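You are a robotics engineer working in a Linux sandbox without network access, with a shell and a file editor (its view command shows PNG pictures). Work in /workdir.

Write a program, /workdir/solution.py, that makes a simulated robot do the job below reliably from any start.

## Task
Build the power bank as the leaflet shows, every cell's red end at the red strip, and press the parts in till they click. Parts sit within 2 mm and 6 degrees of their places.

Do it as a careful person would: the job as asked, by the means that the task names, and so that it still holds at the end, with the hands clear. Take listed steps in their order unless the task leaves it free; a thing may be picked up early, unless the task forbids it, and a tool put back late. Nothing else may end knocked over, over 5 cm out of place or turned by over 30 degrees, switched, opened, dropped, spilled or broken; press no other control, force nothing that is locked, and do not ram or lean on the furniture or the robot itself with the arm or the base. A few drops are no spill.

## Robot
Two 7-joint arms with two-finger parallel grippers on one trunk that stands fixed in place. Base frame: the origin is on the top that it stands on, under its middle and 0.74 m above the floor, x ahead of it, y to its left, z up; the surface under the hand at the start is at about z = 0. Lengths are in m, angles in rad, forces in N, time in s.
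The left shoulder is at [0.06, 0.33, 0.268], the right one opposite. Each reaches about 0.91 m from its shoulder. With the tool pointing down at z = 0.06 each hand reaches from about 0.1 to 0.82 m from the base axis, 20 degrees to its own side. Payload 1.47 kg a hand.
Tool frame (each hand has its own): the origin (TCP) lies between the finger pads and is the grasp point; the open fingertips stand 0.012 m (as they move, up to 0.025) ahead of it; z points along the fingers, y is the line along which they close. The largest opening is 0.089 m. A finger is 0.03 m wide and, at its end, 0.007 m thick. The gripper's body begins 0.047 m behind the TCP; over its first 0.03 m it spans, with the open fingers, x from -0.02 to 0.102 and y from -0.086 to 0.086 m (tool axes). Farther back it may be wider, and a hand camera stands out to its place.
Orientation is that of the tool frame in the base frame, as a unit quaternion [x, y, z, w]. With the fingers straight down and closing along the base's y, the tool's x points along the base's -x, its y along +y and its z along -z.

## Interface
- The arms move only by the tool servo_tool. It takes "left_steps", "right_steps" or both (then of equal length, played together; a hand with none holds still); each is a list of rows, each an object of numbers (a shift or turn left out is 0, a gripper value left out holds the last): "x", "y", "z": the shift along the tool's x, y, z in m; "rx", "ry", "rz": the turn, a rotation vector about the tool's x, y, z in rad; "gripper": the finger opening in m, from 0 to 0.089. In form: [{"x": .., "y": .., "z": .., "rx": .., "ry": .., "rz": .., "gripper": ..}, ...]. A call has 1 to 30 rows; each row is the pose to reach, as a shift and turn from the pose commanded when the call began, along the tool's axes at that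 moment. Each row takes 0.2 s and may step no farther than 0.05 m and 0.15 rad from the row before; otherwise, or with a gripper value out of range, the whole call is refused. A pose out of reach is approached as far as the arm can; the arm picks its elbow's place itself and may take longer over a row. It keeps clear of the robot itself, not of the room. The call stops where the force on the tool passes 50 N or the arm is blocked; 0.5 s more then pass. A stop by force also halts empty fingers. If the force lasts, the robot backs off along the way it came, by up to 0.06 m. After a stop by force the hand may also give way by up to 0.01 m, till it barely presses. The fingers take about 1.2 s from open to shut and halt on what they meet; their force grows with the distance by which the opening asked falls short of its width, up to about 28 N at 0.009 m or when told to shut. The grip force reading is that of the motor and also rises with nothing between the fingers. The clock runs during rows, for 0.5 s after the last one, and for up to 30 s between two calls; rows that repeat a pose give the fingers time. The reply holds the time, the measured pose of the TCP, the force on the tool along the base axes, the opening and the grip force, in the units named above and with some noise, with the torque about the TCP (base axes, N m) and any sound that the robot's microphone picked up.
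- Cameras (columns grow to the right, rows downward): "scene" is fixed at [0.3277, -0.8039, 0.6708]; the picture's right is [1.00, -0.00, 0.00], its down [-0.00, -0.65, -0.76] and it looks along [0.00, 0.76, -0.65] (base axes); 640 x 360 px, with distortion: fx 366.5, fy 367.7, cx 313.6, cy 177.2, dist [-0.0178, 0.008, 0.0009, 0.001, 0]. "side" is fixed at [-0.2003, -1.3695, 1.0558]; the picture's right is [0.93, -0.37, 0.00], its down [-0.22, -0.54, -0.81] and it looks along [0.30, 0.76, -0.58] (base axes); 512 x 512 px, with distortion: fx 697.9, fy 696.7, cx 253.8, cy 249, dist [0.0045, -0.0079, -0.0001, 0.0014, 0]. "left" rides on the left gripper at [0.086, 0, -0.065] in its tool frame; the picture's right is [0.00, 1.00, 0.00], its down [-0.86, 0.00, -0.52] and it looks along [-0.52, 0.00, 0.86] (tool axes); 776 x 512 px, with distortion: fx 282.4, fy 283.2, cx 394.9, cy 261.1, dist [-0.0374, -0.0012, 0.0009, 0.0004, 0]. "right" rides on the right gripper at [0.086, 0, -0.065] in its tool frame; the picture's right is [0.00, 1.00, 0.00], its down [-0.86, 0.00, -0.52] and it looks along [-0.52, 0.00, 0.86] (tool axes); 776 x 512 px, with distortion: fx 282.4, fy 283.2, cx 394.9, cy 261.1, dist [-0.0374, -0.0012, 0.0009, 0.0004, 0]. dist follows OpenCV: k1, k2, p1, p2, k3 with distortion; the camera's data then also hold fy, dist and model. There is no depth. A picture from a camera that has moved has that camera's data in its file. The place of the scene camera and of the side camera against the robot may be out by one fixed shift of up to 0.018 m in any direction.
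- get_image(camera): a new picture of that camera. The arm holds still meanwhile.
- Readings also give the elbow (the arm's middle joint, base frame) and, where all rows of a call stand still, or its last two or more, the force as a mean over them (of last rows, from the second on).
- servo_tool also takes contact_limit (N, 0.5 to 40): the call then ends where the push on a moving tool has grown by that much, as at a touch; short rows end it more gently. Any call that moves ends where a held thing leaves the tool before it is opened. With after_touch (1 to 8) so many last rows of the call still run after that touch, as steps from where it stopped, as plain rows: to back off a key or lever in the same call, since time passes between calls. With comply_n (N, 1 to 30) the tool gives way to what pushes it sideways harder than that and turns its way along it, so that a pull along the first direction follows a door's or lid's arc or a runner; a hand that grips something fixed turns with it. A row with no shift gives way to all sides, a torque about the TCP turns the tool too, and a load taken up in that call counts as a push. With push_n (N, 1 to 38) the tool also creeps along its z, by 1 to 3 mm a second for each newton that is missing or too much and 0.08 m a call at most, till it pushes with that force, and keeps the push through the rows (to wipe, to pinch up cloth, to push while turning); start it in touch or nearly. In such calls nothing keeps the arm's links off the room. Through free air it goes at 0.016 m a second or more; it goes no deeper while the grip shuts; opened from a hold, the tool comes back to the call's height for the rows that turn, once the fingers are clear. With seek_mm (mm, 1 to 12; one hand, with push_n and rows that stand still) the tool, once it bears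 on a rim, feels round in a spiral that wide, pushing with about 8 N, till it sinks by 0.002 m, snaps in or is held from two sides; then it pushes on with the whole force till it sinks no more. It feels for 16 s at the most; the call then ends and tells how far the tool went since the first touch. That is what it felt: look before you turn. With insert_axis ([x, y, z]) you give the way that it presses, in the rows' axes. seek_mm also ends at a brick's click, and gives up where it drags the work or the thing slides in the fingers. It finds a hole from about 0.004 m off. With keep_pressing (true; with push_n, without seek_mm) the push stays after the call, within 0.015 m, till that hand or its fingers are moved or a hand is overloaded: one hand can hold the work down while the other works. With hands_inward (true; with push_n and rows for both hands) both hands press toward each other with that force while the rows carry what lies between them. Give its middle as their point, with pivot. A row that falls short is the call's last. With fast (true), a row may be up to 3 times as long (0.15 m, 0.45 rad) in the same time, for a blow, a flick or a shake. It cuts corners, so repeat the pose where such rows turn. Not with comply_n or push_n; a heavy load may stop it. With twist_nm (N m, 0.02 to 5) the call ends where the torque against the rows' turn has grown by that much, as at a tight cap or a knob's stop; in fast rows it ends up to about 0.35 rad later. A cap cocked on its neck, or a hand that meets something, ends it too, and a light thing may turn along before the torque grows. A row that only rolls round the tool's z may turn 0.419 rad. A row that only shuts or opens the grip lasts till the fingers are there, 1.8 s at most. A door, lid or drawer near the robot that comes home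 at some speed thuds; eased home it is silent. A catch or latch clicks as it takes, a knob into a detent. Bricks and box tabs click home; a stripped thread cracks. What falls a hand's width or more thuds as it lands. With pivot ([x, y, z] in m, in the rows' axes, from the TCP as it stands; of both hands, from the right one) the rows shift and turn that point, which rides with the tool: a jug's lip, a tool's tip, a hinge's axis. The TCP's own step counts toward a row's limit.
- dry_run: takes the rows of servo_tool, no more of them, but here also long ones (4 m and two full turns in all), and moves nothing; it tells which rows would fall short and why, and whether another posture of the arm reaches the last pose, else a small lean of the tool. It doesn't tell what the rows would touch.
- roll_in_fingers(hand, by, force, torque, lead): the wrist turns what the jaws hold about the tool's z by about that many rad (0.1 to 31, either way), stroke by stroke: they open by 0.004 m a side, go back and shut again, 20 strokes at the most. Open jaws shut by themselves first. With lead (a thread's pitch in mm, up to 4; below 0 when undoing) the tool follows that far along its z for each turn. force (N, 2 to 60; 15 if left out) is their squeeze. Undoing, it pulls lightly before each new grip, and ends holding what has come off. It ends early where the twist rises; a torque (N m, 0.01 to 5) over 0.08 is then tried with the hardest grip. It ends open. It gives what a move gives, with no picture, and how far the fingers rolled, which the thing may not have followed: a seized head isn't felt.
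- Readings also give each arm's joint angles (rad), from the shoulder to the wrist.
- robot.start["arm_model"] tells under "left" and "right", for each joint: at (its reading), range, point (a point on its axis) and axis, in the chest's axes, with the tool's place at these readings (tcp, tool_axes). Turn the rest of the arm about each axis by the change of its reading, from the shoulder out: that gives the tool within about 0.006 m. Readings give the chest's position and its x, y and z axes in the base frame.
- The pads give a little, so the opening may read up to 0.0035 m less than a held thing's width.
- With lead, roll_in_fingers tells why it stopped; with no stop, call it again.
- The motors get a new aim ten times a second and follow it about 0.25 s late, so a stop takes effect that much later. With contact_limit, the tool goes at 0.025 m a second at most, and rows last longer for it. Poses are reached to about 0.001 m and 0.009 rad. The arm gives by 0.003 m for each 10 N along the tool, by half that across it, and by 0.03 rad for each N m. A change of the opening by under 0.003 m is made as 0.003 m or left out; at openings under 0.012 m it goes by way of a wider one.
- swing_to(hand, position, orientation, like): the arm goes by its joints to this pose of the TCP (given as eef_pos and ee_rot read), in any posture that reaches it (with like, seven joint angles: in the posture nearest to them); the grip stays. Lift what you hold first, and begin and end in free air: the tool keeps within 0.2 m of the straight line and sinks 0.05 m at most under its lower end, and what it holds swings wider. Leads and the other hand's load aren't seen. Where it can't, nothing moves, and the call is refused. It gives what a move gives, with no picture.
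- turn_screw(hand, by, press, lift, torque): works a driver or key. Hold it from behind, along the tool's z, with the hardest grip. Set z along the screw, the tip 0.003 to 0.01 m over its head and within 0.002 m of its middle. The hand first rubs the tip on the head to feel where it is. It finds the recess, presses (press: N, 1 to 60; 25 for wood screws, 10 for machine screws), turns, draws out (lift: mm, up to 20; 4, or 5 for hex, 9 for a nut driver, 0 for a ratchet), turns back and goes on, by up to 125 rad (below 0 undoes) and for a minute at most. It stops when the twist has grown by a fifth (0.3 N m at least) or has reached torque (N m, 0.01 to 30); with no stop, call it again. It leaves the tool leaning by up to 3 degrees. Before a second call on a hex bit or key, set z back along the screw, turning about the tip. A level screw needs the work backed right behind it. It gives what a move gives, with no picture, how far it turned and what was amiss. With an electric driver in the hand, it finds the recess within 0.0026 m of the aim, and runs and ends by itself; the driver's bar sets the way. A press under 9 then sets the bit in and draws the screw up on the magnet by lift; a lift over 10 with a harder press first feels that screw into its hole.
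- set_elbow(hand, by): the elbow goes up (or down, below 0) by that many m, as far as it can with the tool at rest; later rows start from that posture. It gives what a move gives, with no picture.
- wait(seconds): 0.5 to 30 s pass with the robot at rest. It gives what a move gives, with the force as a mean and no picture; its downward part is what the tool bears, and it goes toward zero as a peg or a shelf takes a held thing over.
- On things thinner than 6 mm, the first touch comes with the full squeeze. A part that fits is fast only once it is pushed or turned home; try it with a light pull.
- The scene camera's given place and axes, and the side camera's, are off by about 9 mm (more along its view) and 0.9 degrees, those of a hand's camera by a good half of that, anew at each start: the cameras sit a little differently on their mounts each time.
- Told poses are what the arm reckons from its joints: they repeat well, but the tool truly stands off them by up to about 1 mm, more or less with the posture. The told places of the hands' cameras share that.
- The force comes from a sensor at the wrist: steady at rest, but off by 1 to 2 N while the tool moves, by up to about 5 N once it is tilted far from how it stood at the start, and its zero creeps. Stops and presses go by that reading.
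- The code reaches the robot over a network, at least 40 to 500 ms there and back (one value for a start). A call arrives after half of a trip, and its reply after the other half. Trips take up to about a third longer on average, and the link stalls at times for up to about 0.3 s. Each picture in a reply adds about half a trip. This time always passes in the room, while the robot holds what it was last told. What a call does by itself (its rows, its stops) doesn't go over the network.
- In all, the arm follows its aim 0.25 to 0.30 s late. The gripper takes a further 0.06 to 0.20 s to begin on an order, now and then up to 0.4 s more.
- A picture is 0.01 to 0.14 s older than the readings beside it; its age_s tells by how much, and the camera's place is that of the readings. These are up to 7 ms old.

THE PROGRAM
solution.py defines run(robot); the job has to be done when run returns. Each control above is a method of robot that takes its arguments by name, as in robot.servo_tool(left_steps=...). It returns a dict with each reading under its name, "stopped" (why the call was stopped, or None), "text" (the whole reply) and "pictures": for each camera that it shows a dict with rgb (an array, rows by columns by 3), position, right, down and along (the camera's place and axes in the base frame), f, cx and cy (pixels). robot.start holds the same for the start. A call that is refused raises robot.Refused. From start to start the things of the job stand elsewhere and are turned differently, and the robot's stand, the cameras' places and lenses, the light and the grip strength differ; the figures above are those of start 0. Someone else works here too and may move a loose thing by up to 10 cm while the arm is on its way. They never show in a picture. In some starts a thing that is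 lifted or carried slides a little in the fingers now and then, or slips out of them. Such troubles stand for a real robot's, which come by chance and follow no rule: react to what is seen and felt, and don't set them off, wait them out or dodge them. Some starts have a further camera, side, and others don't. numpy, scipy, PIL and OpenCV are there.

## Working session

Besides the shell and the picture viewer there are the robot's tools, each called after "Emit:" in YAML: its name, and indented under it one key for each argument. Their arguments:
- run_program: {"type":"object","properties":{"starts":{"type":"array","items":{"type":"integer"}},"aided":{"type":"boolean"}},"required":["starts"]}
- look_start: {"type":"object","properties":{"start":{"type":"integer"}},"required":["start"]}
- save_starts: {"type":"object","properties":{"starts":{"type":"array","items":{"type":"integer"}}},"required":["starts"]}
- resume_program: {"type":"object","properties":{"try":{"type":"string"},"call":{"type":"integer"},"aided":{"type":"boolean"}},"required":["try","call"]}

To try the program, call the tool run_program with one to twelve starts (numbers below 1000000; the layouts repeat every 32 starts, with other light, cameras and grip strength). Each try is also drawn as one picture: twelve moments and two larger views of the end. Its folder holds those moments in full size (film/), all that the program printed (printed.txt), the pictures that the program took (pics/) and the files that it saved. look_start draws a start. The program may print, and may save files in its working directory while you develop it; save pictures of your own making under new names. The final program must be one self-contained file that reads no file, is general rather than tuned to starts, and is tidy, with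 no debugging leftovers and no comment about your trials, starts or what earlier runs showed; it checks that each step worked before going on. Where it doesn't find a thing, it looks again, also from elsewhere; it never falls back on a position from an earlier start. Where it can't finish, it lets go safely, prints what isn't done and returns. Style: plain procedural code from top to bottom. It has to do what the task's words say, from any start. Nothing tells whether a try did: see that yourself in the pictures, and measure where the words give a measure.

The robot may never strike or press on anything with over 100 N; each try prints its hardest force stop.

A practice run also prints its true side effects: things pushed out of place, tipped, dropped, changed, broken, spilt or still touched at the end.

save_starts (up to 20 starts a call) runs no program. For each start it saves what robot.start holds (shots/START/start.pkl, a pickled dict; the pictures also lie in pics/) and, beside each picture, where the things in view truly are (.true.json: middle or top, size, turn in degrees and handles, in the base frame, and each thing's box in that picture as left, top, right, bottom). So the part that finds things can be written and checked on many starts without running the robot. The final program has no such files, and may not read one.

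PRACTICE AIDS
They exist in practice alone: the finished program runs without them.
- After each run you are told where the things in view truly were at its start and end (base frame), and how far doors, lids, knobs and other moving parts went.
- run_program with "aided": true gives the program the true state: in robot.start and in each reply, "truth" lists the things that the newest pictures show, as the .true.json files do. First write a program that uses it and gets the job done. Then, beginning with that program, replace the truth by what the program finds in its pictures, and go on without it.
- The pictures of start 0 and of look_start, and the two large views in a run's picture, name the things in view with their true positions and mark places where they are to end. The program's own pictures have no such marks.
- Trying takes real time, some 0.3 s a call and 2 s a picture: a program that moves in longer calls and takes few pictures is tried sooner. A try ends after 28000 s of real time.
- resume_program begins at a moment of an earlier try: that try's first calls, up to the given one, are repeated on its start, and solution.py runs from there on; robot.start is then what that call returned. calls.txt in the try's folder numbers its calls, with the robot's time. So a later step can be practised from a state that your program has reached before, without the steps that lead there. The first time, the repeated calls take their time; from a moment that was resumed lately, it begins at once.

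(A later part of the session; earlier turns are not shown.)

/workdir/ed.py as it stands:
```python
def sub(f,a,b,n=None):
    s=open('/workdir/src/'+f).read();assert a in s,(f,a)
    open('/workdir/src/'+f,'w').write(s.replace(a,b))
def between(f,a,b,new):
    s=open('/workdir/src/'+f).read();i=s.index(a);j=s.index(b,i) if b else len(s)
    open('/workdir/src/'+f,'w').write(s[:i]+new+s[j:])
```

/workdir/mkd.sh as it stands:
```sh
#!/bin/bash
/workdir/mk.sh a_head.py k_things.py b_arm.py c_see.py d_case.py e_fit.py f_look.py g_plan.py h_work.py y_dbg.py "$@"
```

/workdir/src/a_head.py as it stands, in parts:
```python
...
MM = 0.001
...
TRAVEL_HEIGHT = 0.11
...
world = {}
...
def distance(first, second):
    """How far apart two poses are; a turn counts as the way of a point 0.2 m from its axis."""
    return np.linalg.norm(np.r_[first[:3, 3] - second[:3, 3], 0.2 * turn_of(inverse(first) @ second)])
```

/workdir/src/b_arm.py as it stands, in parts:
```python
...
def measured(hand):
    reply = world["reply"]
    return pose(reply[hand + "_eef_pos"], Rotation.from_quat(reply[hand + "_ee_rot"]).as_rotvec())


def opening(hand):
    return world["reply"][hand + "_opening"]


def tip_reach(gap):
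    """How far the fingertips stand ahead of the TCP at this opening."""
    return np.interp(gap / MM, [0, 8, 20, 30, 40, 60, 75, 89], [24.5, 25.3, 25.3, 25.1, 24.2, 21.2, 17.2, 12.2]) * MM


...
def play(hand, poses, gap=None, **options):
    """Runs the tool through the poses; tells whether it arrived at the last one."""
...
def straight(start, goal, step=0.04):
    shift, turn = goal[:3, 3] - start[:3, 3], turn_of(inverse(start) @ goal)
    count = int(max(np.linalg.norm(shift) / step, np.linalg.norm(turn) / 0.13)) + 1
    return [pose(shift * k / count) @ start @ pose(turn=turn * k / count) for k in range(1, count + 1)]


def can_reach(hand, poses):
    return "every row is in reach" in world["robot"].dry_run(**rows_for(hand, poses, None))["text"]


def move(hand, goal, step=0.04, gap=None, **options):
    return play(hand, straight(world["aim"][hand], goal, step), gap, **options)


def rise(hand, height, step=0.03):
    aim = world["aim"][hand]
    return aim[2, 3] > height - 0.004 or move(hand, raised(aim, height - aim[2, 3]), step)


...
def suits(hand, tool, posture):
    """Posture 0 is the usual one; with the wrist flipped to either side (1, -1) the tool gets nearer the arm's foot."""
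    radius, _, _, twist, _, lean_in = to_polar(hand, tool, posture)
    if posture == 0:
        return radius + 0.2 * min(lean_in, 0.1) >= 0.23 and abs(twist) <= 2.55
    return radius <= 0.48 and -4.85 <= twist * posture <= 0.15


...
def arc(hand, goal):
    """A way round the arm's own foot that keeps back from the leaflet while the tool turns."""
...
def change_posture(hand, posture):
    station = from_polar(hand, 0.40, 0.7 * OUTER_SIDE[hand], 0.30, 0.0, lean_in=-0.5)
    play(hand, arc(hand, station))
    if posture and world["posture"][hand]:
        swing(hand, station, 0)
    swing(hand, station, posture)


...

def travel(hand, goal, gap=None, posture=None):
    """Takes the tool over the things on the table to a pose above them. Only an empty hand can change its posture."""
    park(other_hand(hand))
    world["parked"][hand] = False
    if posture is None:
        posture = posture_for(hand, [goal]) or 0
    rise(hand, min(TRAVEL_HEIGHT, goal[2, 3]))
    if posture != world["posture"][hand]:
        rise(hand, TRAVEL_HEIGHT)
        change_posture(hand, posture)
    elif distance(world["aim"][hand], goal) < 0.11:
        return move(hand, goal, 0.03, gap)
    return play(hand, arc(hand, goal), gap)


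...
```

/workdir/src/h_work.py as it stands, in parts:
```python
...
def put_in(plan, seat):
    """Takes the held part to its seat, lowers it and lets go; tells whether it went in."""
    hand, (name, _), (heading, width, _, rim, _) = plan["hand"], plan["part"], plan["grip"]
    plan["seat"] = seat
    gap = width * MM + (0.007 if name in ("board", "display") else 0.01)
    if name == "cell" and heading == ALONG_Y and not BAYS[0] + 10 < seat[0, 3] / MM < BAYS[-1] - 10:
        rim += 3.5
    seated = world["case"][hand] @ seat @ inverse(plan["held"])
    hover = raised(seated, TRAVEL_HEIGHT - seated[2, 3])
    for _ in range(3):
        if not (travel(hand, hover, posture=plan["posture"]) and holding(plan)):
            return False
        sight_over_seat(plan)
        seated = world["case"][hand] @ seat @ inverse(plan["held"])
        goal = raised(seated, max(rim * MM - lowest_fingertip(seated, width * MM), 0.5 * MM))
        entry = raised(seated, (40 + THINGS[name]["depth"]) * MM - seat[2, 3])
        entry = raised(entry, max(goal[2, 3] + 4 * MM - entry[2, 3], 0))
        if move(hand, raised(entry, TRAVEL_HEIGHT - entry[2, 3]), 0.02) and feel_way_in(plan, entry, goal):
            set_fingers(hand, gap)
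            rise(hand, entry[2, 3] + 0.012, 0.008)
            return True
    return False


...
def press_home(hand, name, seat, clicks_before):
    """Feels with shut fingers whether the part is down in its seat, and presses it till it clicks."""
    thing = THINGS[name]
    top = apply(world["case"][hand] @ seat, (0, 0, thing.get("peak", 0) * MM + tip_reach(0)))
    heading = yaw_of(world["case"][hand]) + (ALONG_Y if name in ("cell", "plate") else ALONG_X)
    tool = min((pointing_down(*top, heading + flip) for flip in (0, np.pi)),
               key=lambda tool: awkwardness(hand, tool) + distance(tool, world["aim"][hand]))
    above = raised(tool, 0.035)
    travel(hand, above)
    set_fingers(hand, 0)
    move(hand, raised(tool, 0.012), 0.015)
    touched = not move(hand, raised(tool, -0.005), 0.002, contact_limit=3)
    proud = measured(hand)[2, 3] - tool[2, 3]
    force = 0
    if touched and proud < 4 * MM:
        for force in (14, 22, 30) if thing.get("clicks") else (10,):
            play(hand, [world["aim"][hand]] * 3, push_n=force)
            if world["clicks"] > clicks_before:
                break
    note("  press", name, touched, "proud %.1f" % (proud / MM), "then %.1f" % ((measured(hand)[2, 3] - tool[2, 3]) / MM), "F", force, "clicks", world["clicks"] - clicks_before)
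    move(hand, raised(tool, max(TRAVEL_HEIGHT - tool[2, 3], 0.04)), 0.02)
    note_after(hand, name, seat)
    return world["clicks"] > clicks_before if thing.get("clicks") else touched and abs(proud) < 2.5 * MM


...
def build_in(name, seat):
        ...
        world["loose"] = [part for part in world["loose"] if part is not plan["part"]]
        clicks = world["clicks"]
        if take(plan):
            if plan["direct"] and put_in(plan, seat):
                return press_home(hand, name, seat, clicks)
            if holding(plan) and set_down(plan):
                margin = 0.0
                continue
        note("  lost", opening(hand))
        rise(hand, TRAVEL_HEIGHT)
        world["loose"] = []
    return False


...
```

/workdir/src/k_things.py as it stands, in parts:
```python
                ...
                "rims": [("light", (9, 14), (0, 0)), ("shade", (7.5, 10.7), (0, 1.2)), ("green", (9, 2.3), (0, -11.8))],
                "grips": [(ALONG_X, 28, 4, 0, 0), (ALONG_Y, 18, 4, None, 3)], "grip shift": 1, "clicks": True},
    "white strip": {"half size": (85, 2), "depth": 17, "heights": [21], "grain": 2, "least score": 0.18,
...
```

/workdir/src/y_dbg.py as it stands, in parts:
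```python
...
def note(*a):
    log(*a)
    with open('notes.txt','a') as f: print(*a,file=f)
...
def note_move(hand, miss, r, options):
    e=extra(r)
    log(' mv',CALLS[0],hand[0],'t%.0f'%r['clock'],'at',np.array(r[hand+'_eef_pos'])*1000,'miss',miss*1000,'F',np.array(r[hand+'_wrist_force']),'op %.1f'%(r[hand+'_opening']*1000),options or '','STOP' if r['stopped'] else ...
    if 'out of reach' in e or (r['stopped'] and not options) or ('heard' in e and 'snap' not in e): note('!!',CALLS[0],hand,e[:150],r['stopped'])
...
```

Emit:
resume_program:
  try: "runs/024_start0"
  call: 158
  aided: true

```text
start 0: the program ran to its end; ended at 344 s after 18 calls; force stops 0; side effects: none; picture: runs/025_start0/film.png
truly, at the start (base frame, m): red contact strip middle [0.443, 0.28, 0.013], turned -90.0 degrees; white contact strip middle [0.403, 0.28, 0.013], turned -90.0 degrees; orange port plate middle [0.27, -0.45, 0.014], turned -78.0 degrees; white torch lens middle [0.242, -0.349, 0.014], turned -78.0 degrees; purple key panel middle [0.253, -0.4, 0.014], turned -78.0 degrees; green round cell middle [0.161, 0.461, 0.009], turned 31.0 degrees; green round cell middle [0.171, 0.411, 0.009], turned 131.0 degrees; green round cell middle [0.336, 0.346, 0.013], turned -10.0 degrees; green round cell middle [0.364, 0.321, 0.013], turned 15.0 degrees; green round cell middle [0.285, 0.263, 0.014], turned 90.0 degrees; green round cell middle [0.285, 0.229, 0.014], turned -90.0 degrees; green round cell middle [0.285, 0.195, 0.014], turned 90.0 degrees; green round cell middle [0.275, 0.142, 0.013], turned -104.0 degrees; blue socket board middle [0.22, -0.246, 0.02], turned -78.0 degrees; charge display middle [0.232, -0.3, 0.014], turned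 -78.0 degrees; yellow cell bar middle [0.302, -0.331, 0.016], turned -78.0 degrees
truly, at the end (base frame, m): red contact strip middle [0.355, -0.001, 0.024], turned -90.0 degrees; white contact strip middle [0.285, -0.001, 0.024], turned -90.0 degrees; orange port plate middle [0.27, -0.45, 0.014], turned -78.0 degrees; white torch lens middle [0.242, -0.349, 0.014], turned -78.0 degrees; purple key panel middle [0.253, -0.4, 0.014], turned -78.0 degrees; green round cell middle [0.161, 0.461, 0.009], turned 31.0 degrees; green round cell middle [0.171, 0.411, 0.009], turned 131.0 degrees; green round cell middle [0.336, 0.346, 0.013], turned -10.0 degrees; green round cell middle [0.364, 0.321, 0.013], turned 15.0 degrees; green round cell middle [0.285, 0.263, 0.014], turned 90.0 degrees; green round cell middle [0.285, 0.229, 0.014], turned -90.0 degrees; green round cell middle [0.285, 0.195, 0.014], turned 90.0 degrees; green round cell middle [0.275, 0.141, 0.013], turned -104.0 degrees; blue socket board middle [0.32, -0.106, 0.021], turned -90.0 degrees; charge display middle [0.32, -0.104, 0.028], turned -90.0 degrees; yellow cell bar middle [0.303, -0.331, 0.016], turned -78.0 degrees
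(0, 0, 0) 14 [-0.2  0.1  1.1] [-1.8, -3.4, 14.1] [0.14, 0.16, 0.04] 
(0, 0, 0) 25 [-0.2 -0.   1. ] [-3.7, -5.6, 24.7] [0.19, 0.2, 0.06] 
(0, 0, 0) 38 [-0.2  0.2  0.7] [-6.0, -8.5, 38.4] [0.27, 0.26, 0.08] 
(0, 0.006, 0) 14 [2.  0.9 1. ] [2.4, -1.1, 13.1] [0.16, 0.06, 0.0] 
(0, 0.006, 0) 25 [2.  0.9 0.8] [0.8, -3.6, 23.5] [0.23, 0.1, -0.01] 
(0, 0.006, 0) 38 [2.  0.9 0.7] [-1.4, -6.3, 37.2] [0.29, 0.16, 0.01] 
(0, -0.006, 0) 14 [-0.5  0.1 -0.3] [0.4, -2.2, 13.3] [0.01, 0.15, 0.02] heard: snap
```

View /workdir/runs/024_start23/film.png

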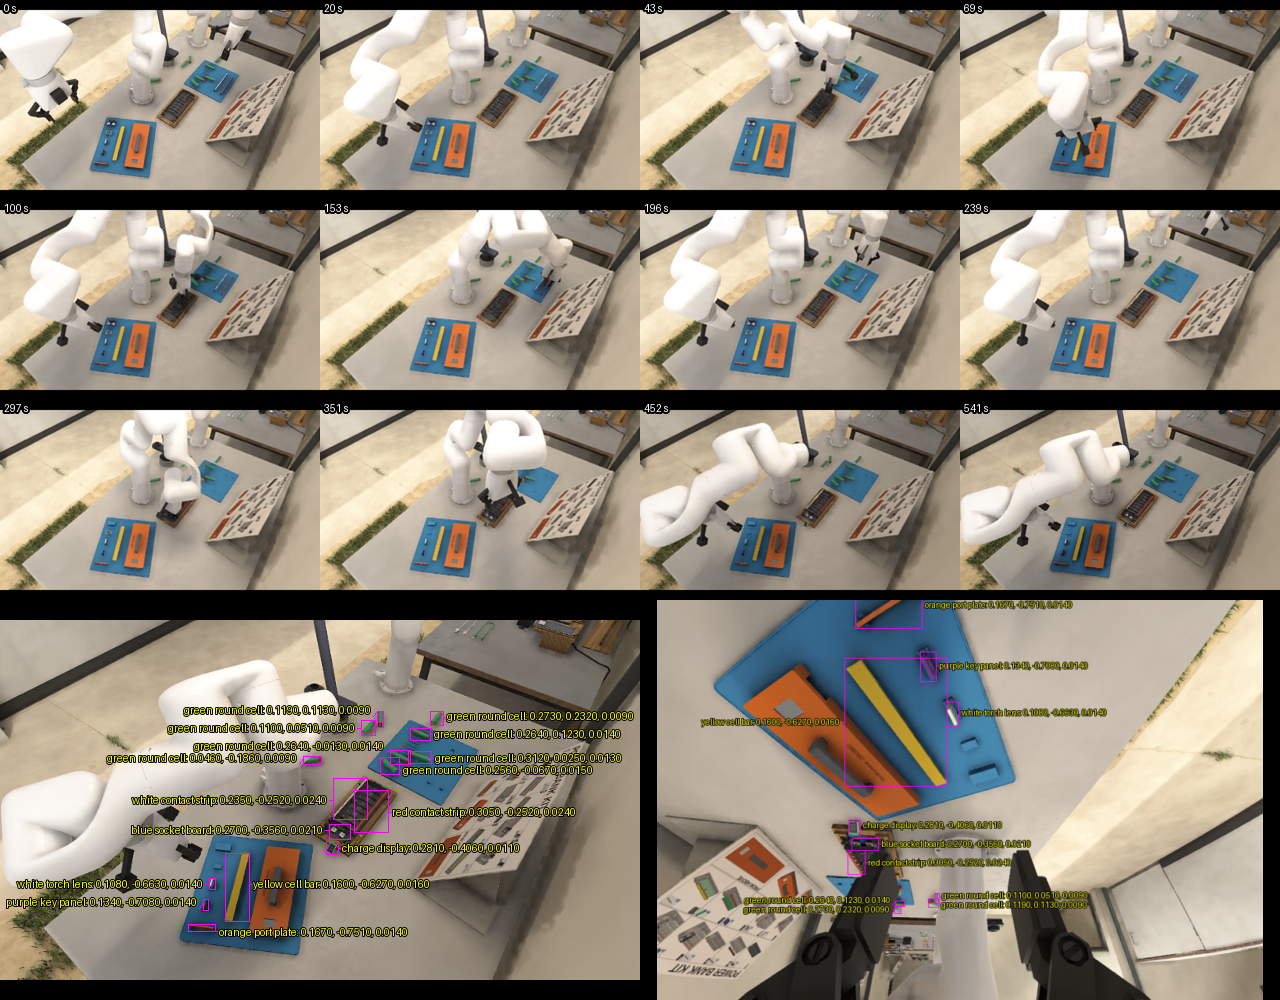

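```bash
cd /workdir; python3 - <<'E'
from ed import *
sub('h_work.py','''(0, 0, thing.get("peak", 0) * MM + tip_reach(0)))''','''(thing.get("press shift", 0) * MM, 0, thing.get("peak", 0) * MM + tip_reach(0)))''')
sub('k_things.py','''"grip shift": 1, "clicks": True}''','''"grip shift": 1, "press shift": 3,
                "clicks": True}''')
sub('b_arm.py','''    if posture != world["posture"][hand]:
        rise(hand, TRAVEL_HEIGHT)
        change_posture(hand, posture)
    elif distance(world["aim"][hand], goal) < 0.11:
        return move(hand, goal, 0.03, gap)
    return play(hand, arc(hand, goal), gap)
''','''    if posture == world["posture"][hand]:
        near = distance(world["aim"][hand], goal) < 0.11
        poses = straight(world["aim"][hand], goal, 0.03) if near else arc(hand, goal)
        if loaded or can_reach(hand, poses[:30]):
            return play(hand, poses, gap)
        note("  reset posture")
    rise(hand, TRAVEL_HEIGHT)
    change_posture(hand, posture)
    return play(hand, arc(hand, goal), gap)
''')
sub('b_arm.py','def travel(hand, goal, gap=None, posture=None):','def travel(hand, goal, gap=None, posture=None, loaded=False):')
sub('h_work.py','posture=plan["posture"]) and holding','posture=plan["posture"], loaded=True) and holding')
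sub('h_work.py','''    travel(hand, above)
''','''    if not travel(hand, above):
        travel(hand, above, posture=0 if suits(hand, above, 0) else None)
''')
sub('h_work.py','''        note("  lost", opening(hand))
''','''        note("  lost", opening(hand), measured(hand)[:3, 3] * 1000)
''')
sub('y_dbg.py','''options or '','STOP' if r['stopped'] else '',e)''','''options or '','STOP' if r['stopped'] else '',e,'q',' '.join('%.1f'%q for q in r[hand+'_joint angles']))''')
E
./mkd.sh; grep -B6 -A3 'left the tool' runs/024_start23/log.txt runs/024_start9/log.txt | cut -c17-220
```

```text
1104 ../solution.py
/log.txt- mv 141 r t321 at [  82.3 -622.1   39.4] miss [-0.5 -0.   0.2  1.7 -1.   2.3] F [-0.1  0.5  0.4] op 39.8 {'contact_limit': 5}  
/log.txt- mv 142 r t322 at [  82.4 -622.1   39.4] miss [-0.3 -0.   0.1  1.4 -0.8  1.8] F [-0.2  0.4  0.6] op 28.1   
/log.txt- mv 143 r t324 at [  82.8 -622.7   69.2] miss [ 0.2 -0.6 -0.1  0.1 -2.4  1.4] F [-0.2  0.3  0.3] op 28.1   
/log.txt- mv 144 r t326 at [  82.3 -621.5  114.4] miss [-0.5  0.6  0.2  0.7 -2.7  2.3] F [-0.2  0.6  0.4] op 28.1   
/log.txt- mv 145 r t333 at [ 252.6 -480.   110.9] miss [ 0.7 -0.2 -0.8 -7.7  2.9 -5.9] F [-0.1  0.3  0.5] op 28.1   
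/log.txt- mv 146 r t336 at [ 271.8 -374.1  109.7] miss [   2.2  -19.1   -0.3   -4.3    1.4 -363.6] F [-0.5  0.4  0.7] op 0.0  STOP 
/log.txt:!! 146 right  stopped in row 17 (right hand): the held thing left the tool; the commanded pose is now the measured one
/log.txt-  lost 0.0
/log.txt-plan display None
/log.txt- mv 147 r t344 at [209.8 -35.3 318.8] miss [ 0.1  0.6 -1.2 -4.9 -3.9 -0.9] F [-0.1  0.4  0.6] op 88.5   

log.txt- mv 162 r t333 at [ 254.6 -633.4  125.5] miss [ 0.4  0.5 -0.2  2.   4.7 -2.4] F [-0.2 -0.8  0.6] op 15.2   
log.txt- mv 163 r t334 at [ 251.  -634.5   69.9] miss [-0.4 -0.   0.3  4.4  3.6 -3.4] F [ 0.1 -0.1  0.4] op 15.2   
log.txt- mv 164 r t336 at [ 251.8 -634.8   39.1] miss [ 0.4 -0.3 -0.5  2.4  3.8 -1.4] F [-0.1 -0.1  0.3] op 15.2 {'contact_limit': 5}  
log.txt- mv 165 r t338 at [ 251.7 -634.7   39.2] miss [ 0.2 -0.2 -0.3  1.7  1.  -3.1] F [-0.1 -0.2  0.3] op 2.8   
log.txt- mv 166 r t340 at [ 251.9 -634.8   69.2] miss [ 0.4 -0.2 -0.3  1.4  0.8 -2.5] F [-0.2 -0.4  0.3] op 2.8   
log.txt- mv 167 r t342 at [ 251.3 -633.8  114.5] miss [-0.1  0.7 -0.1 -2.   0.2 -1.4] F [-0.1 -0.4  0.4] op 0.0  STOP 
log.txt:!! 167 right  stopped in row 3 (right hand): the held thing left the tool; the commanded pose is now the measured one
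log.txt-  lost 0.0
log.txt-plan plate None
log.txt- mv 168 r t349 at [210.3 -35.1 318.6] miss [ 0.6  0.8 -1.4  2.3 -4.2  0.3] F [-0.6  0.   0.3] op 88.8   
```

Emit:
run_program:
  starts: [1,2,3,4,5,6,8,10,11,12,13,14]
  aided: true

```text
start 1: the program ran to its end; ended at 559 s after 286 calls; force stops 0; side effects: none; picture: runs/026_start1/film.png
truly, at the start (base frame, m): red contact strip middle [0.443, 0.58, 0.013], turned -90.0 degrees; white contact strip middle [0.403, 0.58, 0.013], turned -90.0 degrees; orange port plate middle [0.166, -0.148, 0.014], turned -83.0 degrees; white torch lens middle [0.146, -0.044, 0.014], turned -83.0 degrees; purple key panel middle [0.152, -0.096, 0.014], turned -83.0 degrees; green round cell middle [0.149, 0.671, 0.009], turned 84.0 degrees; green round cell middle [0.273, 0.73, 0.013], turned -169.0 degrees; green round cell middle [0.312, 0.649, 0.015], turned -64.0 degrees; green round cell middle [0.082, 0.495, 0.009], turned 140.0 degrees; green round cell middle [0.285, 0.563, 0.014], turned 90.0 degrees; green round cell middle [0.254, 0.53, 0.014], turned -93.0 degrees; green round cell middle [0.164, 0.511, 0.009], turned -179.0 degrees; green round cell middle [0.219, 0.394, 0.009], turned 93.0 degrees; blue socket board middle [0.132, 0.06, 0.02], turned -83.0 degrees; charge display middle [0.139, 0.005, 0.014], turned -83.0 degrees; yellow cell bar middle [0.208, -0.031, 0.016], turned -83.0 degrees
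truly, at the end (base frame, m): red contact strip middle [0.355, 0.298, 0.024], turned -90.0 degrees; white contact strip middle [0.424, 0.083, 0.009], turned -91.0 degrees; orange port plate middle [0.166, -0.148, 0.014], turned -83.0 degrees; white torch lens middle [0.146, -0.044, 0.014], turned -83.0 degrees; purple key panel middle [0.152, -0.096, 0.014], turned -83.0 degrees; green round cell middle [0.149, 0.671, 0.009], turned 84.0 degrees; green round cell middle [0.275, 0.73, 0.013], turned -170.0 degrees; green round cell middle [0.312, 0.649, 0.015], turned -64.0 degrees; green round cell middle [0.082, 0.495, 0.009], turned 140.0 degrees; green round cell middle [0.285, 0.563, 0.014], turned 90.0 degrees; green round cell middle [0.254, 0.53, 0.014], turned -93.0 degrees; green round cell middle [0.164, 0.511, 0.009], turned -179.0 degrees; green round cell middle [0.219, 0.394, 0.009], turned 93.0 degrees; blue socket board middle [0.132, 0.06, 0.02], turned -83.0 degrees; charge display middle [0.139, 0.005, 0.014], turned -83.0 degrees; yellow cell bar middle [0.208, -0.031, 0.016], turned -83.0 degrees
Not done: the white strip and the steps after it.

start 2: the program ran to its end; ended at 1171 s after 692 calls; force stops 0; side effects: none; picture: runs/026_start2/film.png
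truly, at the start (base frame, m): red contact strip middle [0.47, 0.262, 0.013], turned -98.0 degrees; white contact strip middle [0.43, 0.267, 0.013], turned -98.0 degrees; orange port plate middle [0.315, -0.483, 0.014], turned -70.0 degrees; white torch lens middle [0.273, -0.387, 0.014], turned -70.0 degrees; purple key panel middle [0.291, -0.436, 0.014], turned -70.0 degrees; green round cell middle [0.344, 0.398, 0.016], turned 20.0 degrees; green round cell middle [0.2, 0.393, 0.009], turned 42.0 degrees; green round cell middle [0.32, 0.334, 0.014], turned -98.0 degrees; green round cell middle [0.316, 0.3, 0.014], turned -98.0 degrees; green round cell middle [0.311, 0.267, 0.014], turned 82.0 degrees; green round cell middle [0.232, 0.276, 0.009], turned -177.0 degrees; green round cell middle [0.302, 0.199, 0.014], turned 82.0 degrees; green round cell middle [0.169, 0.21, 0.009], turned -85.0 degrees; blue socket board middle [0.237, -0.289, 0.02], turned -70.0 degrees; charge display middle [0.256, -0.34, 0.014], turned -70.0 degrees; yellow cell bar middle [0.33, -0.361, 0.016], turned -70.0 degrees
truly, at the end (base frame, m): red contact strip middle [0.356, -0.002, 0.024], turned -90.0 degrees; white contact strip middle [0.285, -0.002, 0.024], turned -90.0 degrees; orange port plate middle [0.32, -0.125, 0.025], turned -90.0 degrees; white torch lens middle [0.282, -0.106, 0.025], turned -89.0 degrees; purple key panel middle [0.358, -0.105, 0.025], turned -90.0 degrees; green round cell middle [0.32, 0.03, 0.024], turned -90.0 degrees; green round cell middle [0.32, -0.077, 0.024], turned -91.0 degrees; green round cell middle [0.32, -0.034, 0.024], turned 90.0 degrees; green round cell middle [0.32, 0.073, 0.024], turned -90.0 degrees; green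 round cell middle [0.32, 0.009, 0.024], turned -90.0 degrees; green round cell middle [0.32, -0.012, 0.024], turned -90.0 degrees; green round cell middle [0.32, 0.052, 0.024], turned -90.0 degrees; green round cell middle [0.32, -0.055, 0.024], turned -90.0 degrees; blue socket board middle [0.32, -0.106, 0.021], turned -90.0 degrees; charge display middle [0.32, -0.104, 0.028], turned -90.0 degrees; yellow cell bar middle [0.32, -0.001, 0.035], turned -90.0 degrees

start 3: the program ran to its end; ended at 395 s after 200 calls; force stops 0; side effects: none; picture: runs/026_start3/film.png
truly, at the start (base frame, m): red contact strip middle [0.489, 0.3, 0.013], turned -89.0 degrees; white contact strip middle [0.449, 0.299, 0.013], turned -89.0 degrees; orange port plate middle [0.212, -0.412, 0.014], turned -109.0 degrees; white torch lens middle [0.24, -0.31, 0.014], turned -109.0 degrees; purple key panel middle [0.223, -0.359, 0.014], turned -109.0 degrees; green round cell middle [0.208, 0.441, 0.009], turned 117.0 degrees; green round cell middle [0.33, 0.381, 0.014], turned 91.0 degrees; green round cell middle [0.33, 0.347, 0.014], turned -89.0 degrees; green round cell middle [0.222, 0.307, 0.009], turned -122.0 degrees; green round cell middle [0.133, 0.222, 0.009], turned -172.0 degrees; green round cell middle [0.333, 0.245, 0.014], turned -89.0 degrees; green round cell middle [0.355, 0.191, 0.016], turned -34.0 degrees; green round cell middle [0.116, 0.013, 0.009], turned -19.0 degrees; blue socket board middle [0.274, -0.211, 0.02], turned -109.0 degrees; charge display middle [0.256, -0.263, 0.014], turned -109.0 degrees; yellow cell bar middle [0.301, -0.326, 0.016], turned -109.0 degrees
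truly, at the end (base frame, m): red contact strip middle [0.355, -0.002, 0.024], turned -90.0 degrees; white contact strip middle [0.285, -0.002, 0.024], turned -90.0 degrees; orange port plate middle [0.212, -0.412, 0.014], turned -109.0 degrees; white torch lens middle [0.24, -0.31, 0.014], turned -109.0 degrees; purple key panel middle [0.223, -0.359, 0.014], turned -109.0 degrees; green round cell middle [0.208, 0.441, 0.009], turned 117.0 degrees; green round cell middle [0.33, 0.381, 0.014], turned 91.0 degrees; green round cell middle [0.33, 0.347, 0.014], turned -89.0 degrees; green round cell middle [0.222, 0.307, 0.009], turned -122.0 degrees; green round cell middle [0.133, 0.222, 0.009], turned -172.0 degrees; green round cell middle [0.332, 0.245, 0.014], turned -89.0 degrees; green round cell middle [0.353, 0.192, 0.016], turned -34.0 degrees; green round cell middle [0.116, 0.013, 0.009], turned -19.0 degrees; blue socket board middle [0.32, -0.106, 0.021], turned -90.0 degrees; charge display middle [0.323, -0.103, 0.03], turned -89.0 degrees; yellow cell bar middle [0.301, -0.326, 0.016], turned -109.0 degrees
Not done: the display and the steps after it.

start 4: the program ran to its end; ended at 1076 s after 708 calls; force stops 0; side effects: none; picture: runs/026_start4/film.png
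truly, at the start (base frame, m): red contact strip middle [0.448, 0.31, 0.013], turned -88.0 degrees; white contact strip middle [0.408, 0.309, 0.013], turned -88.0 degrees; orange port plate middle [0.288, -0.475, 0.014], turned -70.0 degrees; white torch lens middle [0.245, -0.378, 0.014], turned -70.0 degrees; purple key panel middle [0.263, -0.427, 0.014], turned -70.0 degrees; green round cell middle [0.237, 0.458, 0.009], turned -76.0 degrees; green round cell middle [0.287, 0.39, 0.014], turned 92.0 degrees; green round cell middle [0.199, 0.349, 0.011], turned 86.0 degrees; green round cell middle [0.344, 0.308, 0.013], turned 6.0 degrees; green round cell middle [0.117, 0.191, 0.009], turned 18.0 degrees; green round cell middle [0.281, 0.258, 0.016], turned 41.0 degrees; green round cell middle [0.186, 0.172, 0.009], turned -64.0 degrees; green round cell middle [0.146, 0.002, 0.009], turned -106.0 degrees; blue socket board middle [0.209, -0.28, 0.02], turned -70.0 degrees; charge display middle [0.228, -0.331, 0.014], turned -70.0 degrees; yellow cell bar middle [0.303, -0.352, 0.016], turned -70.0 degrees
truly, at the end (base frame, m): red contact strip middle [0.356, -0.002, 0.024], turned -90.0 degrees; white contact strip middle [0.285, -0.002, 0.024], turned -90.0 degrees; orange port plate middle [0.32, -0.126, 0.025], turned -90.0 degrees; white torch lens middle [0.282, -0.107, 0.025], turned -90.0 degrees; purple key panel middle [0.358, -0.107, 0.025], turned -90.0 degrees; green round cell middle [0.32, -0.013, 0.024], turned 90.0 degrees; green round cell middle [0.32, 0.073, 0.024], turned -90.0 degrees; green round cell middle [0.199, 0.349, 0.011], turned 86.0 degrees; green round cell middle [0.32, 0.009, 0.024], turned -90.0 degrees;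 green round cell middle [0.322, -0.057, 0.032], turned -87.0 degrees; green round cell middle [0.32, 0.03, 0.024], turned -90.0 degrees; green round cell middle [0.32, -0.034, 0.024], turned -90.0 degrees; green round cell middle [0.32, 0.051, 0.024], turned -90.0 degrees; blue socket board middle [0.32, -0.106, 0.021], turned -90.0 degrees; charge display middle [0.32, -0.104, 0.028], turned -90.0 degrees; yellow cell bar middle [0.302, -0.352, 0.016], turned -70.0 degrees
Not done: the cell and the steps after it.

start 5: the program ran to its end; ended at 1495 s after 690 calls; force stops 0; side effects: none; picture: runs/026_start5/film.png
truly, at the start (base frame, m): red contact strip middle [0.433, 0.462, 0.013], turned -85.0 degrees; white contact strip middle [0.393, 0.459, 0.013], turned -85.0 degrees; orange port plate middle [0.203, -0.3, 0.014], turned -103.0 degrees; white torch lens middle [0.219, -0.196, 0.014], turned -103.0 degrees; purple key panel middle [0.208, -0.246, 0.014], turned -103.0 degrees; green round cell middle [0.289, 0.57, 0.014], turned 99.0 degrees; green round cell middle [0.268, 0.533, 0.014], turned 95.0 degrees; green round cell middle [0.087, 0.557, 0.009], turned -149.0 degrees; green round cell middle [0.001, 0.429, 0.009], turned -47.0 degrees; green round cell middle [0.296, 0.486, 0.013], turned 100.0 degrees; green round cell middle [0.349, 0.433, 0.013], turned -138.0 degrees; green round cell middle [0.283, 0.364, 0.014], turned 95.0 degrees; green round cell middle [0.154, 0.151, 0.009], turned 89.0 degrees; blue socket board middle [0.242, -0.093, 0.02], turned -103.0 degrees; charge display middle [0.23, -0.147, 0.014], turned -103.0 degrees; yellow cell bar middle [0.282, -0.204, 0.016], turned -103.0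 degrees
truly, at the end (base frame, m): red contact strip middle [0.305, 0.148, 0.024], turned -90.0 degrees; white contact strip middle [0.235, 0.148, 0.024], turned -90.0 degrees; orange port plate middle [0.27, 0.024, 0.025], turned -90.0 degrees; white torch lens middle [0.233, 0.044, 0.025], turned -91.0 degrees; purple key panel middle [0.308, 0.044, 0.025], turned -90.0 degrees; green round cell middle [0.27, 0.158, 0.024], turned -90.0 degrees; green round cell middle [0.27, 0.223, 0.024], turned -90.0 degrees; green round cell middle [0.27, 0.137, 0.024], turned -90.0 degrees; green round cell middle [0.001, 0.429, 0.009], turned -47.0 degrees; green round cell middle [0.27, 0.18, 0.024], turned -90.0 degrees; green round cell middle [0.27, 0.201, 0.024], turned -90.0 degrees; green round cell middle [0.27, 0.094, 0.024], turned -90.0 degrees; green round cell middle [0.27, 0.116, 0.024], turned -90.0 degrees; blue socket board middle [0.27, 0.044, 0.021], turned -90.0 degrees; charge display middle [0.27, 0.046, 0.028], turned -90.0 degrees; yellow cell bar middle [0.282, -0.204, 0.016], turned -103.0 degrees
Not done: the cell and the steps after it.

start 6: the program ran to its end; ended at 718 s after 482 calls; force stops 0; side effects: none; picture: runs/026_start6/film.png
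truly, at the start (base frame, m): red contact strip middle [0.444, 0.372, 0.013], turned -87.0 degrees; white contact strip middle [0.404, 0.37, 0.013], turned -87.0 degrees; orange port plate middle [0.282, -0.336, 0.014], turned -83.0 degrees; white torch lens middle [0.262, -0.233, 0.014], turned -83.0 degrees; purple key panel middle [0.268, -0.284, 0.014], turned -83.0 degrees; green round cell middle [0.128, 0.461, 0.009], turned -13.0 degrees; green round cell middle [0.22, 0.571, 0.009], turned -55.0 degrees; green round cell middle [0.324, 0.481, 0.013], turned 121.0 degrees; green round cell middle [0.285, 0.382, 0.014], turned -87.0 degrees; green round cell middle [0.142, 0.413, 0.009], turned 154.0 degrees; green round cell middle [0.289, 0.314, 0.014], turned -87.0 degrees; green round cell middle [0.201, 0.297, 0.011], turned -94.0 degrees; green round cell middle [0.292, 0.246, 0.014], turned -87.0 degrees; blue socket board middle [0.248, -0.128, 0.02], turned -83.0 degrees; charge display middle [0.255, -0.183, 0.014], turned -83.0 degrees; yellow cell bar middle [0.324, -0.22, 0.016], turned -83.0 degrees
truly, at the end (base frame, m): red contact strip middle [0.356, 0.098, 0.024], turned -90.0 degrees; white contact strip middle [0.285, 0.098, 0.024], turned -90.0 degrees; orange port plate middle [0.32, -0.025, 0.025], turned -90.0 degrees; white torch lens middle [0.282, -0.006, 0.025], turned -90.0 degrees; purple key panel middle [0.358, -0.006, 0.025], turned -90.0 degrees; green round cell middle [0.128, 0.461, 0.009], turned -13.0 degrees; green round cell middle [0.32, 0.173, 0.024], turned -90.0 degrees; green round cell middle [0.32, 0.13, 0.024], turned -90.0 degrees; green round cell middle [0.32, 0.087, 0.024], turned -90.0 degrees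; green round cell middle [0.142, 0.413, 0.009], turned 154.0 degrees; green round cell middle [0.32, 0.109, 0.024], turned -90.0 degrees; green round cell middle [0.322, 0.067, 0.032], turned -86.0 degrees; green round cell middle [0.32, 0.152, 0.024], turned -90.0 degrees; blue socket board middle [0.32, -0.006, 0.021], turned -90.0 degrees; charge display middle [0.32, -0.004, 0.028], turned -90.0 degrees; yellow cell bar middle [0.324, -0.22, 0.016], turned -83.0 degrees
Not done: the cell and the steps after it.

start 8: the program ran to its end; ended at 1001 s after 681 calls; force stops 0; side effects: none; picture: runs/026_start8/film.png
truly, at the start (base frame, m): red contact strip middle [0.429, 0.077, 0.013], turned -87.0 degrees; white contact strip middle [0.389, 0.075, 0.013], turned -87.0 degrees; orange port plate middle [0.217, -0.68, 0.014], turned -78.0 degrees; white torch lens middle [0.188, -0.579, 0.014], turned -78.0 degrees; purple key panel middle [0.199, -0.629, 0.014], turned -78.0 degrees; green round cell middle [0.283, 0.17, 0.013], turned -90.0 degrees; green round cell middle [0.375, 0.262, 0.009], turned 4.0 degrees; green round cell middle [0.268, 0.119, 0.014], turned -87.0 degrees; green round cell middle [0.27, 0.085, 0.014], turned -87.0 degrees; green round cell middle [0.272, 0.051, 0.014], turned 93.0 degrees; green round cell middle [0.274, 0.017, 0.014], turned -87.0 degrees; green round cell middle [0.276, -0.017, 0.014], turned 93.0 degrees; green round cell middle [0.278, -0.051, 0.014], turned -87.0 degrees; blue socket board middle [0.166, -0.476, 0.02], turned -78.0 degrees; charge display middle [0.177, -0.53, 0.014], turned -78.0 degrees; yellow cell bar middle [0.249, -0.56, 0.016], turned -78.0 degrees
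truly, at the end (base frame, m): red contact strip middle [0.355, -0.202, 0.024], turned -90.0 degrees; white contact strip middle [0.285, -0.202, 0.024], turned -90.0 degrees; orange port plate middle [0.321, -0.325, 0.025], turned -90.0 degrees; white torch lens middle [0.283, -0.306, 0.025], turned -90.0 degrees; purple key panel middle [0.358, -0.306, 0.025], turned -90.0 degrees; green round cell middle [0.32, -0.255, 0.024], turned -90.0 degrees; green round cell middle [0.32, -0.277, 0.024], turned -90.0 degrees; green round cell middle [0.32, -0.234, 0.024], turned -90.0 degrees; green round cell middle [0.32, -0.148, 0.024], turned -90.0 degrees; green round cell middle [0.32, -0.17, 0.024], turned -90.0 degrees; green round cell middle [0.32, -0.127, 0.024], turned -90.0 degrees; green round cell middle [0.32, -0.213, 0.024], turned -90.0 degrees; green round cell middle [0.32, -0.191, 0.024], turned -90.0 degrees; blue socket board middle [0.32, -0.306, 0.021], turned -90.0 degrees; charge display middle [0.32, -0.304, 0.028], turned -90.0 degrees; yellow cell bar middle [0.32, -0.201, 0.035], turned -90.0 degrees

start 10: the program ran to its end; ended at 1126 s after 762 calls; force stops 0; side effects: none; picture: runs/026_start10/film.png
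truly, at the start (base frame, m): red contact strip middle [0.443, 0.58, 0.013], turned -90.0 degrees; white contact strip middle [0.403, 0.58, 0.013], turned -90.0 degrees; orange port plate middle [0.184, -0.158, 0.014], turned -78.0 degrees; white torch lens middle [0.156, -0.057, 0.014], turned -78.0 degrees; purple key panel middle [0.167, -0.108, 0.014], turned -78.0 degrees; green round cell middle [0.28, 0.763, 0.009], turned -117.0 degrees; green round cell middle [0.28, 0.802, 0.009], turned -76.0 degrees; green round cell middle [0.285, 0.631, 0.014], turned -90.0 degrees; green round cell middle [0.178, 0.665, 0.009], turned -36.0 degrees; green round cell middle [0.05, 0.475, 0.009], turned -100.0 degrees; green round cell middle [0.285, 0.529, 0.014], turned -90.0 degrees; green round cell middle [0.285, 0.495, 0.014], turned 90.0 degrees; green round cell middle [0.285, 0.461, 0.014], turned -90.0 degrees; blue socket board middle [0.134, 0.046, 0.02], turned -78.0 degrees; charge display middle [0.146, -0.008, 0.014], turned -78.0 degrees; yellow cell bar middle [0.216, -0.039, 0.016], turned -78.0 degrees
truly, at the end (base frame, m): red contact strip middle [0.356, 0.298, 0.024], turned -90.0 degrees; white contact strip middle [0.285, 0.298, 0.024], turned -90.0 degrees; orange port plate middle [0.32, 0.174, 0.025], turned -90.0 degrees; white torch lens middle [0.283, 0.194, 0.025], turned -90.0 degrees; purple key panel middle [0.358, 0.194, 0.025], turned -90.0 degrees; green round cell middle [0.32, 0.266, 0.024], turned -91.0 degrees; green round cell middle [0.32, 0.244, 0.024], turned -90.0 degrees; green round cell middle [0.32, 0.309, 0.024], turned -90.0 degrees; green round cell middle [0.32, 0.287, 0.024], turned -90.0 degrees; green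 round cell middle [0.32, 0.223, 0.024], turned -90.0 degrees; green round cell middle [0.32, 0.33, 0.024], turned -90.0 degrees; green round cell middle [0.32, 0.351, 0.024], turned -90.0 degrees; green round cell middle [0.32, 0.373, 0.024], turned -90.0 degrees; blue socket board middle [0.32, 0.194, 0.021], turned -90.0 degrees; charge display middle [0.32, 0.196, 0.028], turned -90.0 degrees; yellow cell bar middle [0.32, 0.299, 0.035], turned -90.0 degrees

start 11: the program ran to its end; ended at 1283 s after 818 calls; force stops 0; side effects: none; picture: runs/026_start11/film.png
truly, at the start (base frame, m): red contact strip middle [0.416, 0.049, 0.013], turned -84.0 degrees; white contact strip middle [0.377, 0.045, 0.013], turned -84.0 degrees; orange port plate middle [0.112, -0.648, 0.014], turned -109.0 degrees; white torch lens middle [0.139, -0.546, 0.014], turned -109.0 degrees; purple key panel middle [0.122, -0.595, 0.014], turned -109.0 degrees; green round cell middle [0.247, 0.151, 0.014], turned -84.0 degrees; green round cell middle [0.164, 0.054, 0.011], turned -89.0 degrees; green round cell middle [0.169, 0.111, 0.012], turned -88.0 degrees; green round cell middle [0.257, 0.05, 0.014], turned -84.0 degrees; green round cell middle [0.305, -0.001, 0.014], turned 125.0 degrees; green round cell middle [0.172, 0.022, 0.011], turned -49.0 degrees; green round cell middle [0.128, -0.037, 0.009], turned 169.0 degrees; green round cell middle [0.065, -0.206, 0.009], turned 175.0 degrees; blue socket board middle [0.173, -0.447, 0.02], turned -109.0 degrees; charge display middle [0.155, -0.499, 0.014], turned -109.0 degrees; yellow cell bar middle [0.2, -0.562, 0.016], turned -109.0 degrees
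truly, at the end (base frame, m): red contact strip middle [0.305, -0.252, 0.024], turned -90.0 degrees; white contact strip middle [0.235, -0.252, 0.024], turned -90.0 degrees; orange port plate middle [0.271, -0.376, 0.025], turned -90.0 degrees; white torch lens middle [0.233, -0.356, 0.025], turned -90.0 degrees; purple key panel middle [0.308, -0.356, 0.025], turned 90.0 degrees; green round cell middle [0.27, -0.306, 0.024], turned -90.0 degrees; green round cell middle [0.27, -0.241, 0.024], turned -90.0 degrees; green round cell middle [0.27, -0.22, 0.024], turned -91.0 degrees; green round cell middle [0.27, -0.177, 0.024], turned -90.0 degrees; green round cell middle [0.27, -0.199, 0.024], turned -90.0 degrees; green round cell middle [0.27, -0.284, 0.024], turned 90.0 degrees; green round cell middle [0.27, -0.263, 0.024], turned -90.0 degrees; green round cell middle [0.048, -0.213, 0.009], turned -5.0 degrees; blue socket board middle [0.27, -0.356, 0.021], turned -90.0 degrees; charge display middle [0.27, -0.354, 0.028], turned -90.0 degrees; yellow cell bar middle [0.2, -0.561, 0.016], turned -109.0 degrees
Not done: the cell and the steps after it.

start 12: the program ran to its end; ended at 523 s after 270 calls; force stops 0; side effects: none; picture: runs/026_start12/film.png
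truly, at the start (base frame, m): red contact strip middle [0.456, 0.264, 0.013], turned -96.0 degrees; white contact strip middle [0.416, 0.268, 0.013], turned -96.0 degrees; orange port plate middle [0.274, -0.467, 0.014], turned -90.0 degrees; white torch lens middle [0.267, -0.362, 0.014], turned -90.0 degrees; purple key panel middle [0.267, -0.414, 0.014], turned -90.0 degrees; green round cell middle [0.405, 0.477, 0.009], turned 30.0 degrees; green round cell middle [0.167, 0.424, 0.009], turned 143.0 degrees; green round cell middle [0.303, 0.33, 0.014], turned -96.0 degrees; green round cell middle [0.3, 0.296, 0.014], turned -96.0 degrees; green round cell middle [0.373, 0.219, 0.013], turned 173.0 degrees; green round cell middle [0.249, 0.258, 0.013], turned -112.0 degrees; green round cell middle [0.231, 0.118, 0.011], turned -164.0 degrees; green round cell middle [0.198, 0.19, 0.011], turned -82.0 degrees; blue socket board middle [0.267, -0.257, 0.02], turned -90.0 degrees; charge display middle [0.267, -0.312, 0.014], turned -90.0 degrees; yellow cell bar middle [0.33, -0.357, 0.016], turned -90.0 degrees
truly, at the end (base frame, m): red contact strip middle [0.355, -0.002, 0.024], turned -90.0 degrees; white contact strip middle [0.285, -0.002, 0.024], turned -90.0 degrees; orange port plate middle [0.274, -0.467, 0.014], turned -90.0 degrees; white torch lens middle [0.267, -0.362, 0.014], turned -90.0 degrees; purple key panel middle [0.267, -0.414, 0.014], turned -90.0 degrees; green round cell middle [0.405, 0.477, 0.009], turned 30.0 degrees; green round cell middle [0.167, 0.424, 0.009], turned 143.0 degrees; green round cell middle [0.303, 0.33, 0.014], turned -96.0 degrees; green round cell middle [0.3, 0.296, 0.014], turned -96.0 degrees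; green round cell middle [0.373, 0.219, 0.013], turned 173.0 degrees; green round cell middle [0.249, 0.258, 0.013], turned -112.0 degrees; green round cell middle [0.231, 0.118, 0.011], turned -164.0 degrees; green round cell middle [0.198, 0.19, 0.011], turned -82.0 degrees; blue socket board middle [0.32, -0.106, 0.022], turned -90.0 degrees; charge display middle [0.267, -0.312, 0.014], turned -90.0 degrees; yellow cell bar middle [0.33, -0.357, 0.016], turned -90.0 degrees
Not done: the board and the steps after it.

start 13: the program ran to its end; ended at 1169 s after 642 calls; force stops 0; side effects: none; picture: runs/026_start13/film.png
truly, at the start (base frame, m): red contact strip middle [0.443, 0.38, 0.013], turned -90.0 degrees; white contact strip middle [0.403, 0.38, 0.013], turned -90.0 degrees; orange port plate middle [0.273, -0.389, 0.014], turned -76.0 degrees; white torch lens middle [0.24, -0.289, 0.014], turned -76.0 degrees; purple key panel middle [0.253, -0.339, 0.014], turned -76.0 degrees; green round cell middle [0.349, 0.584, 0.009], turned -38.0 degrees; green round cell middle [0.156, 0.54, 0.009], turned 111.0 degrees; green round cell middle [0.353, 0.473, 0.013], turned 28.0 degrees; green round cell middle [0.24, 0.483, 0.014], turned 69.0 degrees; green round cell middle [0.229, 0.404, 0.013], turned -5.0 degrees; green round cell middle [0.36, 0.345, 0.013], turned -42.0 degrees; green round cell middle [0.285, 0.353, 0.016], turned 161.0 degrees; green round cell middle [0.062, 0.213, 0.009], turned 95.0 degrees; blue socket board middle [0.214, -0.187, 0.02], turned -76.0 degrees; charge display middle [0.228, -0.24, 0.014], turned -76.0 degrees; yellow cell bar middle [0.3, -0.268, 0.016], turned -76.0 degrees
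truly, at the end (base frame, m): red contact strip middle [0.355, 0.098, 0.024], turned -90.0 degrees; white contact strip middle [0.285, 0.098, 0.024], turned -90.0 degrees; orange port plate middle [0.32, -0.025, 0.025], turned -90.0 degrees; white torch lens middle [0.282, -0.006, 0.025], turned -90.0 degrees; purple key panel middle [0.358, -0.006, 0.025], turned -89.0 degrees; green round cell middle [0.32, 0.13, 0.024], turned -90.0 degrees; green round cell middle [0.32, 0.173, 0.024], turned -90.0 degrees; green round cell middle [0.32, 0.087, 0.024], turned -90.0 degrees; green round cell middle [0.32, 0.109, 0.024], turned -90.0 degrees; green round cell middle [0.32, 0.045, 0.024], turned -90.0 degrees; green round cell middle [0.32, 0.152, 0.024], turned -90.0 degrees; green round cell middle [0.32, 0.066, 0.024], turned -90.0 degrees; green round cell middle [0.32, 0.023, 0.024], turned -90.0 degrees; blue socket board middle [0.32, -0.006, 0.021], turned -90.0 degrees; charge display middle [0.32, -0.004, 0.028], turned -91.0 degrees; yellow cell bar middle [0.32, 0.099, 0.035], turned -90.0 degrees

start 14: the program ran to its end; ended at 863 s after 624 calls; force stops 0; side effects: none; picture: runs/026_start14/film.png
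truly, at the start (base frame, m): red contact strip middle [0.462, 0.089, 0.013], turned -94.0 degrees; white contact strip middle [0.422, 0.092, 0.013], turned -94.0 degrees; orange port plate middle [0.26, -0.686, 0.014], turned -81.0 degrees; white torch lens middle [0.236, -0.584, 0.014], turned -81.0 degrees; purple key panel middle [0.244, -0.635, 0.014], turned -81.0 degrees; green round cell middle [0.36, 0.2, 0.013], turned 37.0 degrees; green round cell middle [0.149, 0.174, 0.009], turned 4.0 degrees; green round cell middle [0.308, 0.151, 0.014], turned -94.0 degrees; green round cell middle [0.305, 0.117, 0.014], turned -94.0 degrees; green round cell middle [0.119, 0.043, 0.009], turned -79.0 degrees; green round cell middle [0.301, 0.049, 0.014], turned -94.0 degrees; green round cell middle [0.298, -0.049, 0.011], turned 106.0 degrees; green round cell middle [0.056, -0.134, 0.009], turned -93.0 degrees; blue socket board middle [0.218, -0.48, 0.02], turned -81.0 degrees; charge display middle [0.227, -0.534, 0.014], turned -81.0 degrees; yellow cell bar middle [0.297, -0.569, 0.016], turned -81.0 degrees
truly, at the end (base frame, m): red contact strip middle [0.355, -0.202, 0.024], turned -90.0 degrees; white contact strip middle [0.285, -0.202, 0.024], turned -90.0 degrees; orange port plate middle [0.32, -0.325, 0.025], turned -90.0 degrees; white torch lens middle [0.282, -0.306, 0.025], turned -90.0 degrees; purple key panel middle [0.358, -0.306, 0.025], turned -90.0 degrees; green round cell middle [0.32, -0.255, 0.024], turned -90.0 degrees; green round cell middle [0.32, -0.277, 0.024], turned -90.0 degrees; green round cell middle [0.32, -0.234, 0.024], turned -90.0 degrees; green round cell middle [0.32, -0.213, 0.024], turned -90.0 degrees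; green round cell middle [0.32, -0.17, 0.024], turned -90.0 degrees; green round cell middle [0.32, -0.148, 0.024], turned -90.0 degrees; green round cell middle [0.32, -0.127, 0.024], turned -90.0 degrees; blue socket board middle [0.32, -0.306, 0.021], turned -90.0 degrees; charge display middle [0.32, -0.304, 0.028], turned -90.0 degrees; yellow cell bar middle [0.32, -0.201, 0.035], turned -90.0 degrees; orange power bank lid middle [0.32, -0.22, 0.042], turned -90.0 degrees
```

```bash
cd /workdir; for s in 1 2 3 4 5 6 8 10 11 12 13 14; do echo == $s; grep -E '^!!|lost' runs/026_start$s/notes.txt | cut -c1-150 | head -6; done; grep -ih 'moved\|someone\|slid' runs/026_start*/log.txt | cut -c1-200 | head
```

```text
== 1
== 2
!! 294 left  stopped in row 11 (left hand): the held thing left the tool; the commanded pose is now the measured one
  lost 0.0231 [323.3  79.7 109.2]
  lost 0.0299 [244.  387.5 105. ]
== 3
== 4
== 5
!! 526 left left hand out of reach, approached as far as the arm can: row 20 (row 20: joint 1, 6 at its end (1 is at the shoulder); short by 0.006 m a
!! 532 left left hand out of reach, approached as far as the arm can: row 20 (row 20: joint 1, 6 at its end (1 is at the shoulder); short by 0.013 m a
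!! 538 left left hand out of reach, approached as far as the arm can: row 19 (row 19: joint 1, 6 at its end (1 is at the shoulder); short by 0.019 m a
!! 544 left left hand out of reach, approached as far as the arm can: row 19 (row 19: joint 1, 6 at its end (1 is at the shoulder); short by 0.012 m a
!! 550 left left hand out of reach, approached as far as the arm can: row 19 (row 19: joint 1, 6 at its end (1 is at the shoulder); short by 0.019 m a
!! 556 left left hand out of reach, approached as far as the arm can: row 19 (row 19: joint 1, 6 at its end (1 is at the shoulder); short by 0.012 m a
== 6
!! 465 left left hand out of reach, approached as far as the arm can: row 2 (row 2: the arm would meet the robot's body; short by 0.007 m and 0.0 rad)
== 8
!! 296 right  stopped in row 3 (right hand): the held thing left the tool; the commanded pose is now the measured one
  lost 0.0484 [ 318.8 -124.5  110.4]
!! 335 left  stopped in row 1 (left hand): the held thing left the tool; the commanded pose is now the measured one
  lost 0.0 [ 318.5 -128.5  109.7]
== 10
!! 463 left  stopped in row 1 (left hand): the held thing left the tool; the commanded pose is now the measured one
  lost 0.0108 [178.2 665.   59.4]
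!! 629 left  stopped in row 24 (left hand): the held thing left the tool; the commanded pose is now the measured one
  lost 0.0072 [226.  491.2 110. ]
== 11
!! 429 right  stopped in row 3 (right hand): the held thing left the tool; the commanded pose is now the measured one
  lost 0.0 [ 122.5 -594.1  115.7]
!! 739 right  stopped in row 6 (right hand): the held thing left the tool; the commanded pose is now the measured one
  lost 0.0 [  69.3 -133.2  102.4]
!! 792 right right hand out of reach, approached as far as the arm can: row 28 (row 28: the arm would meet the robot's body; short by 0.021 m and 0.07
== 12
  lost 0.0348 [ 320.8 -100.8  110.4]
== 13
== 14
```

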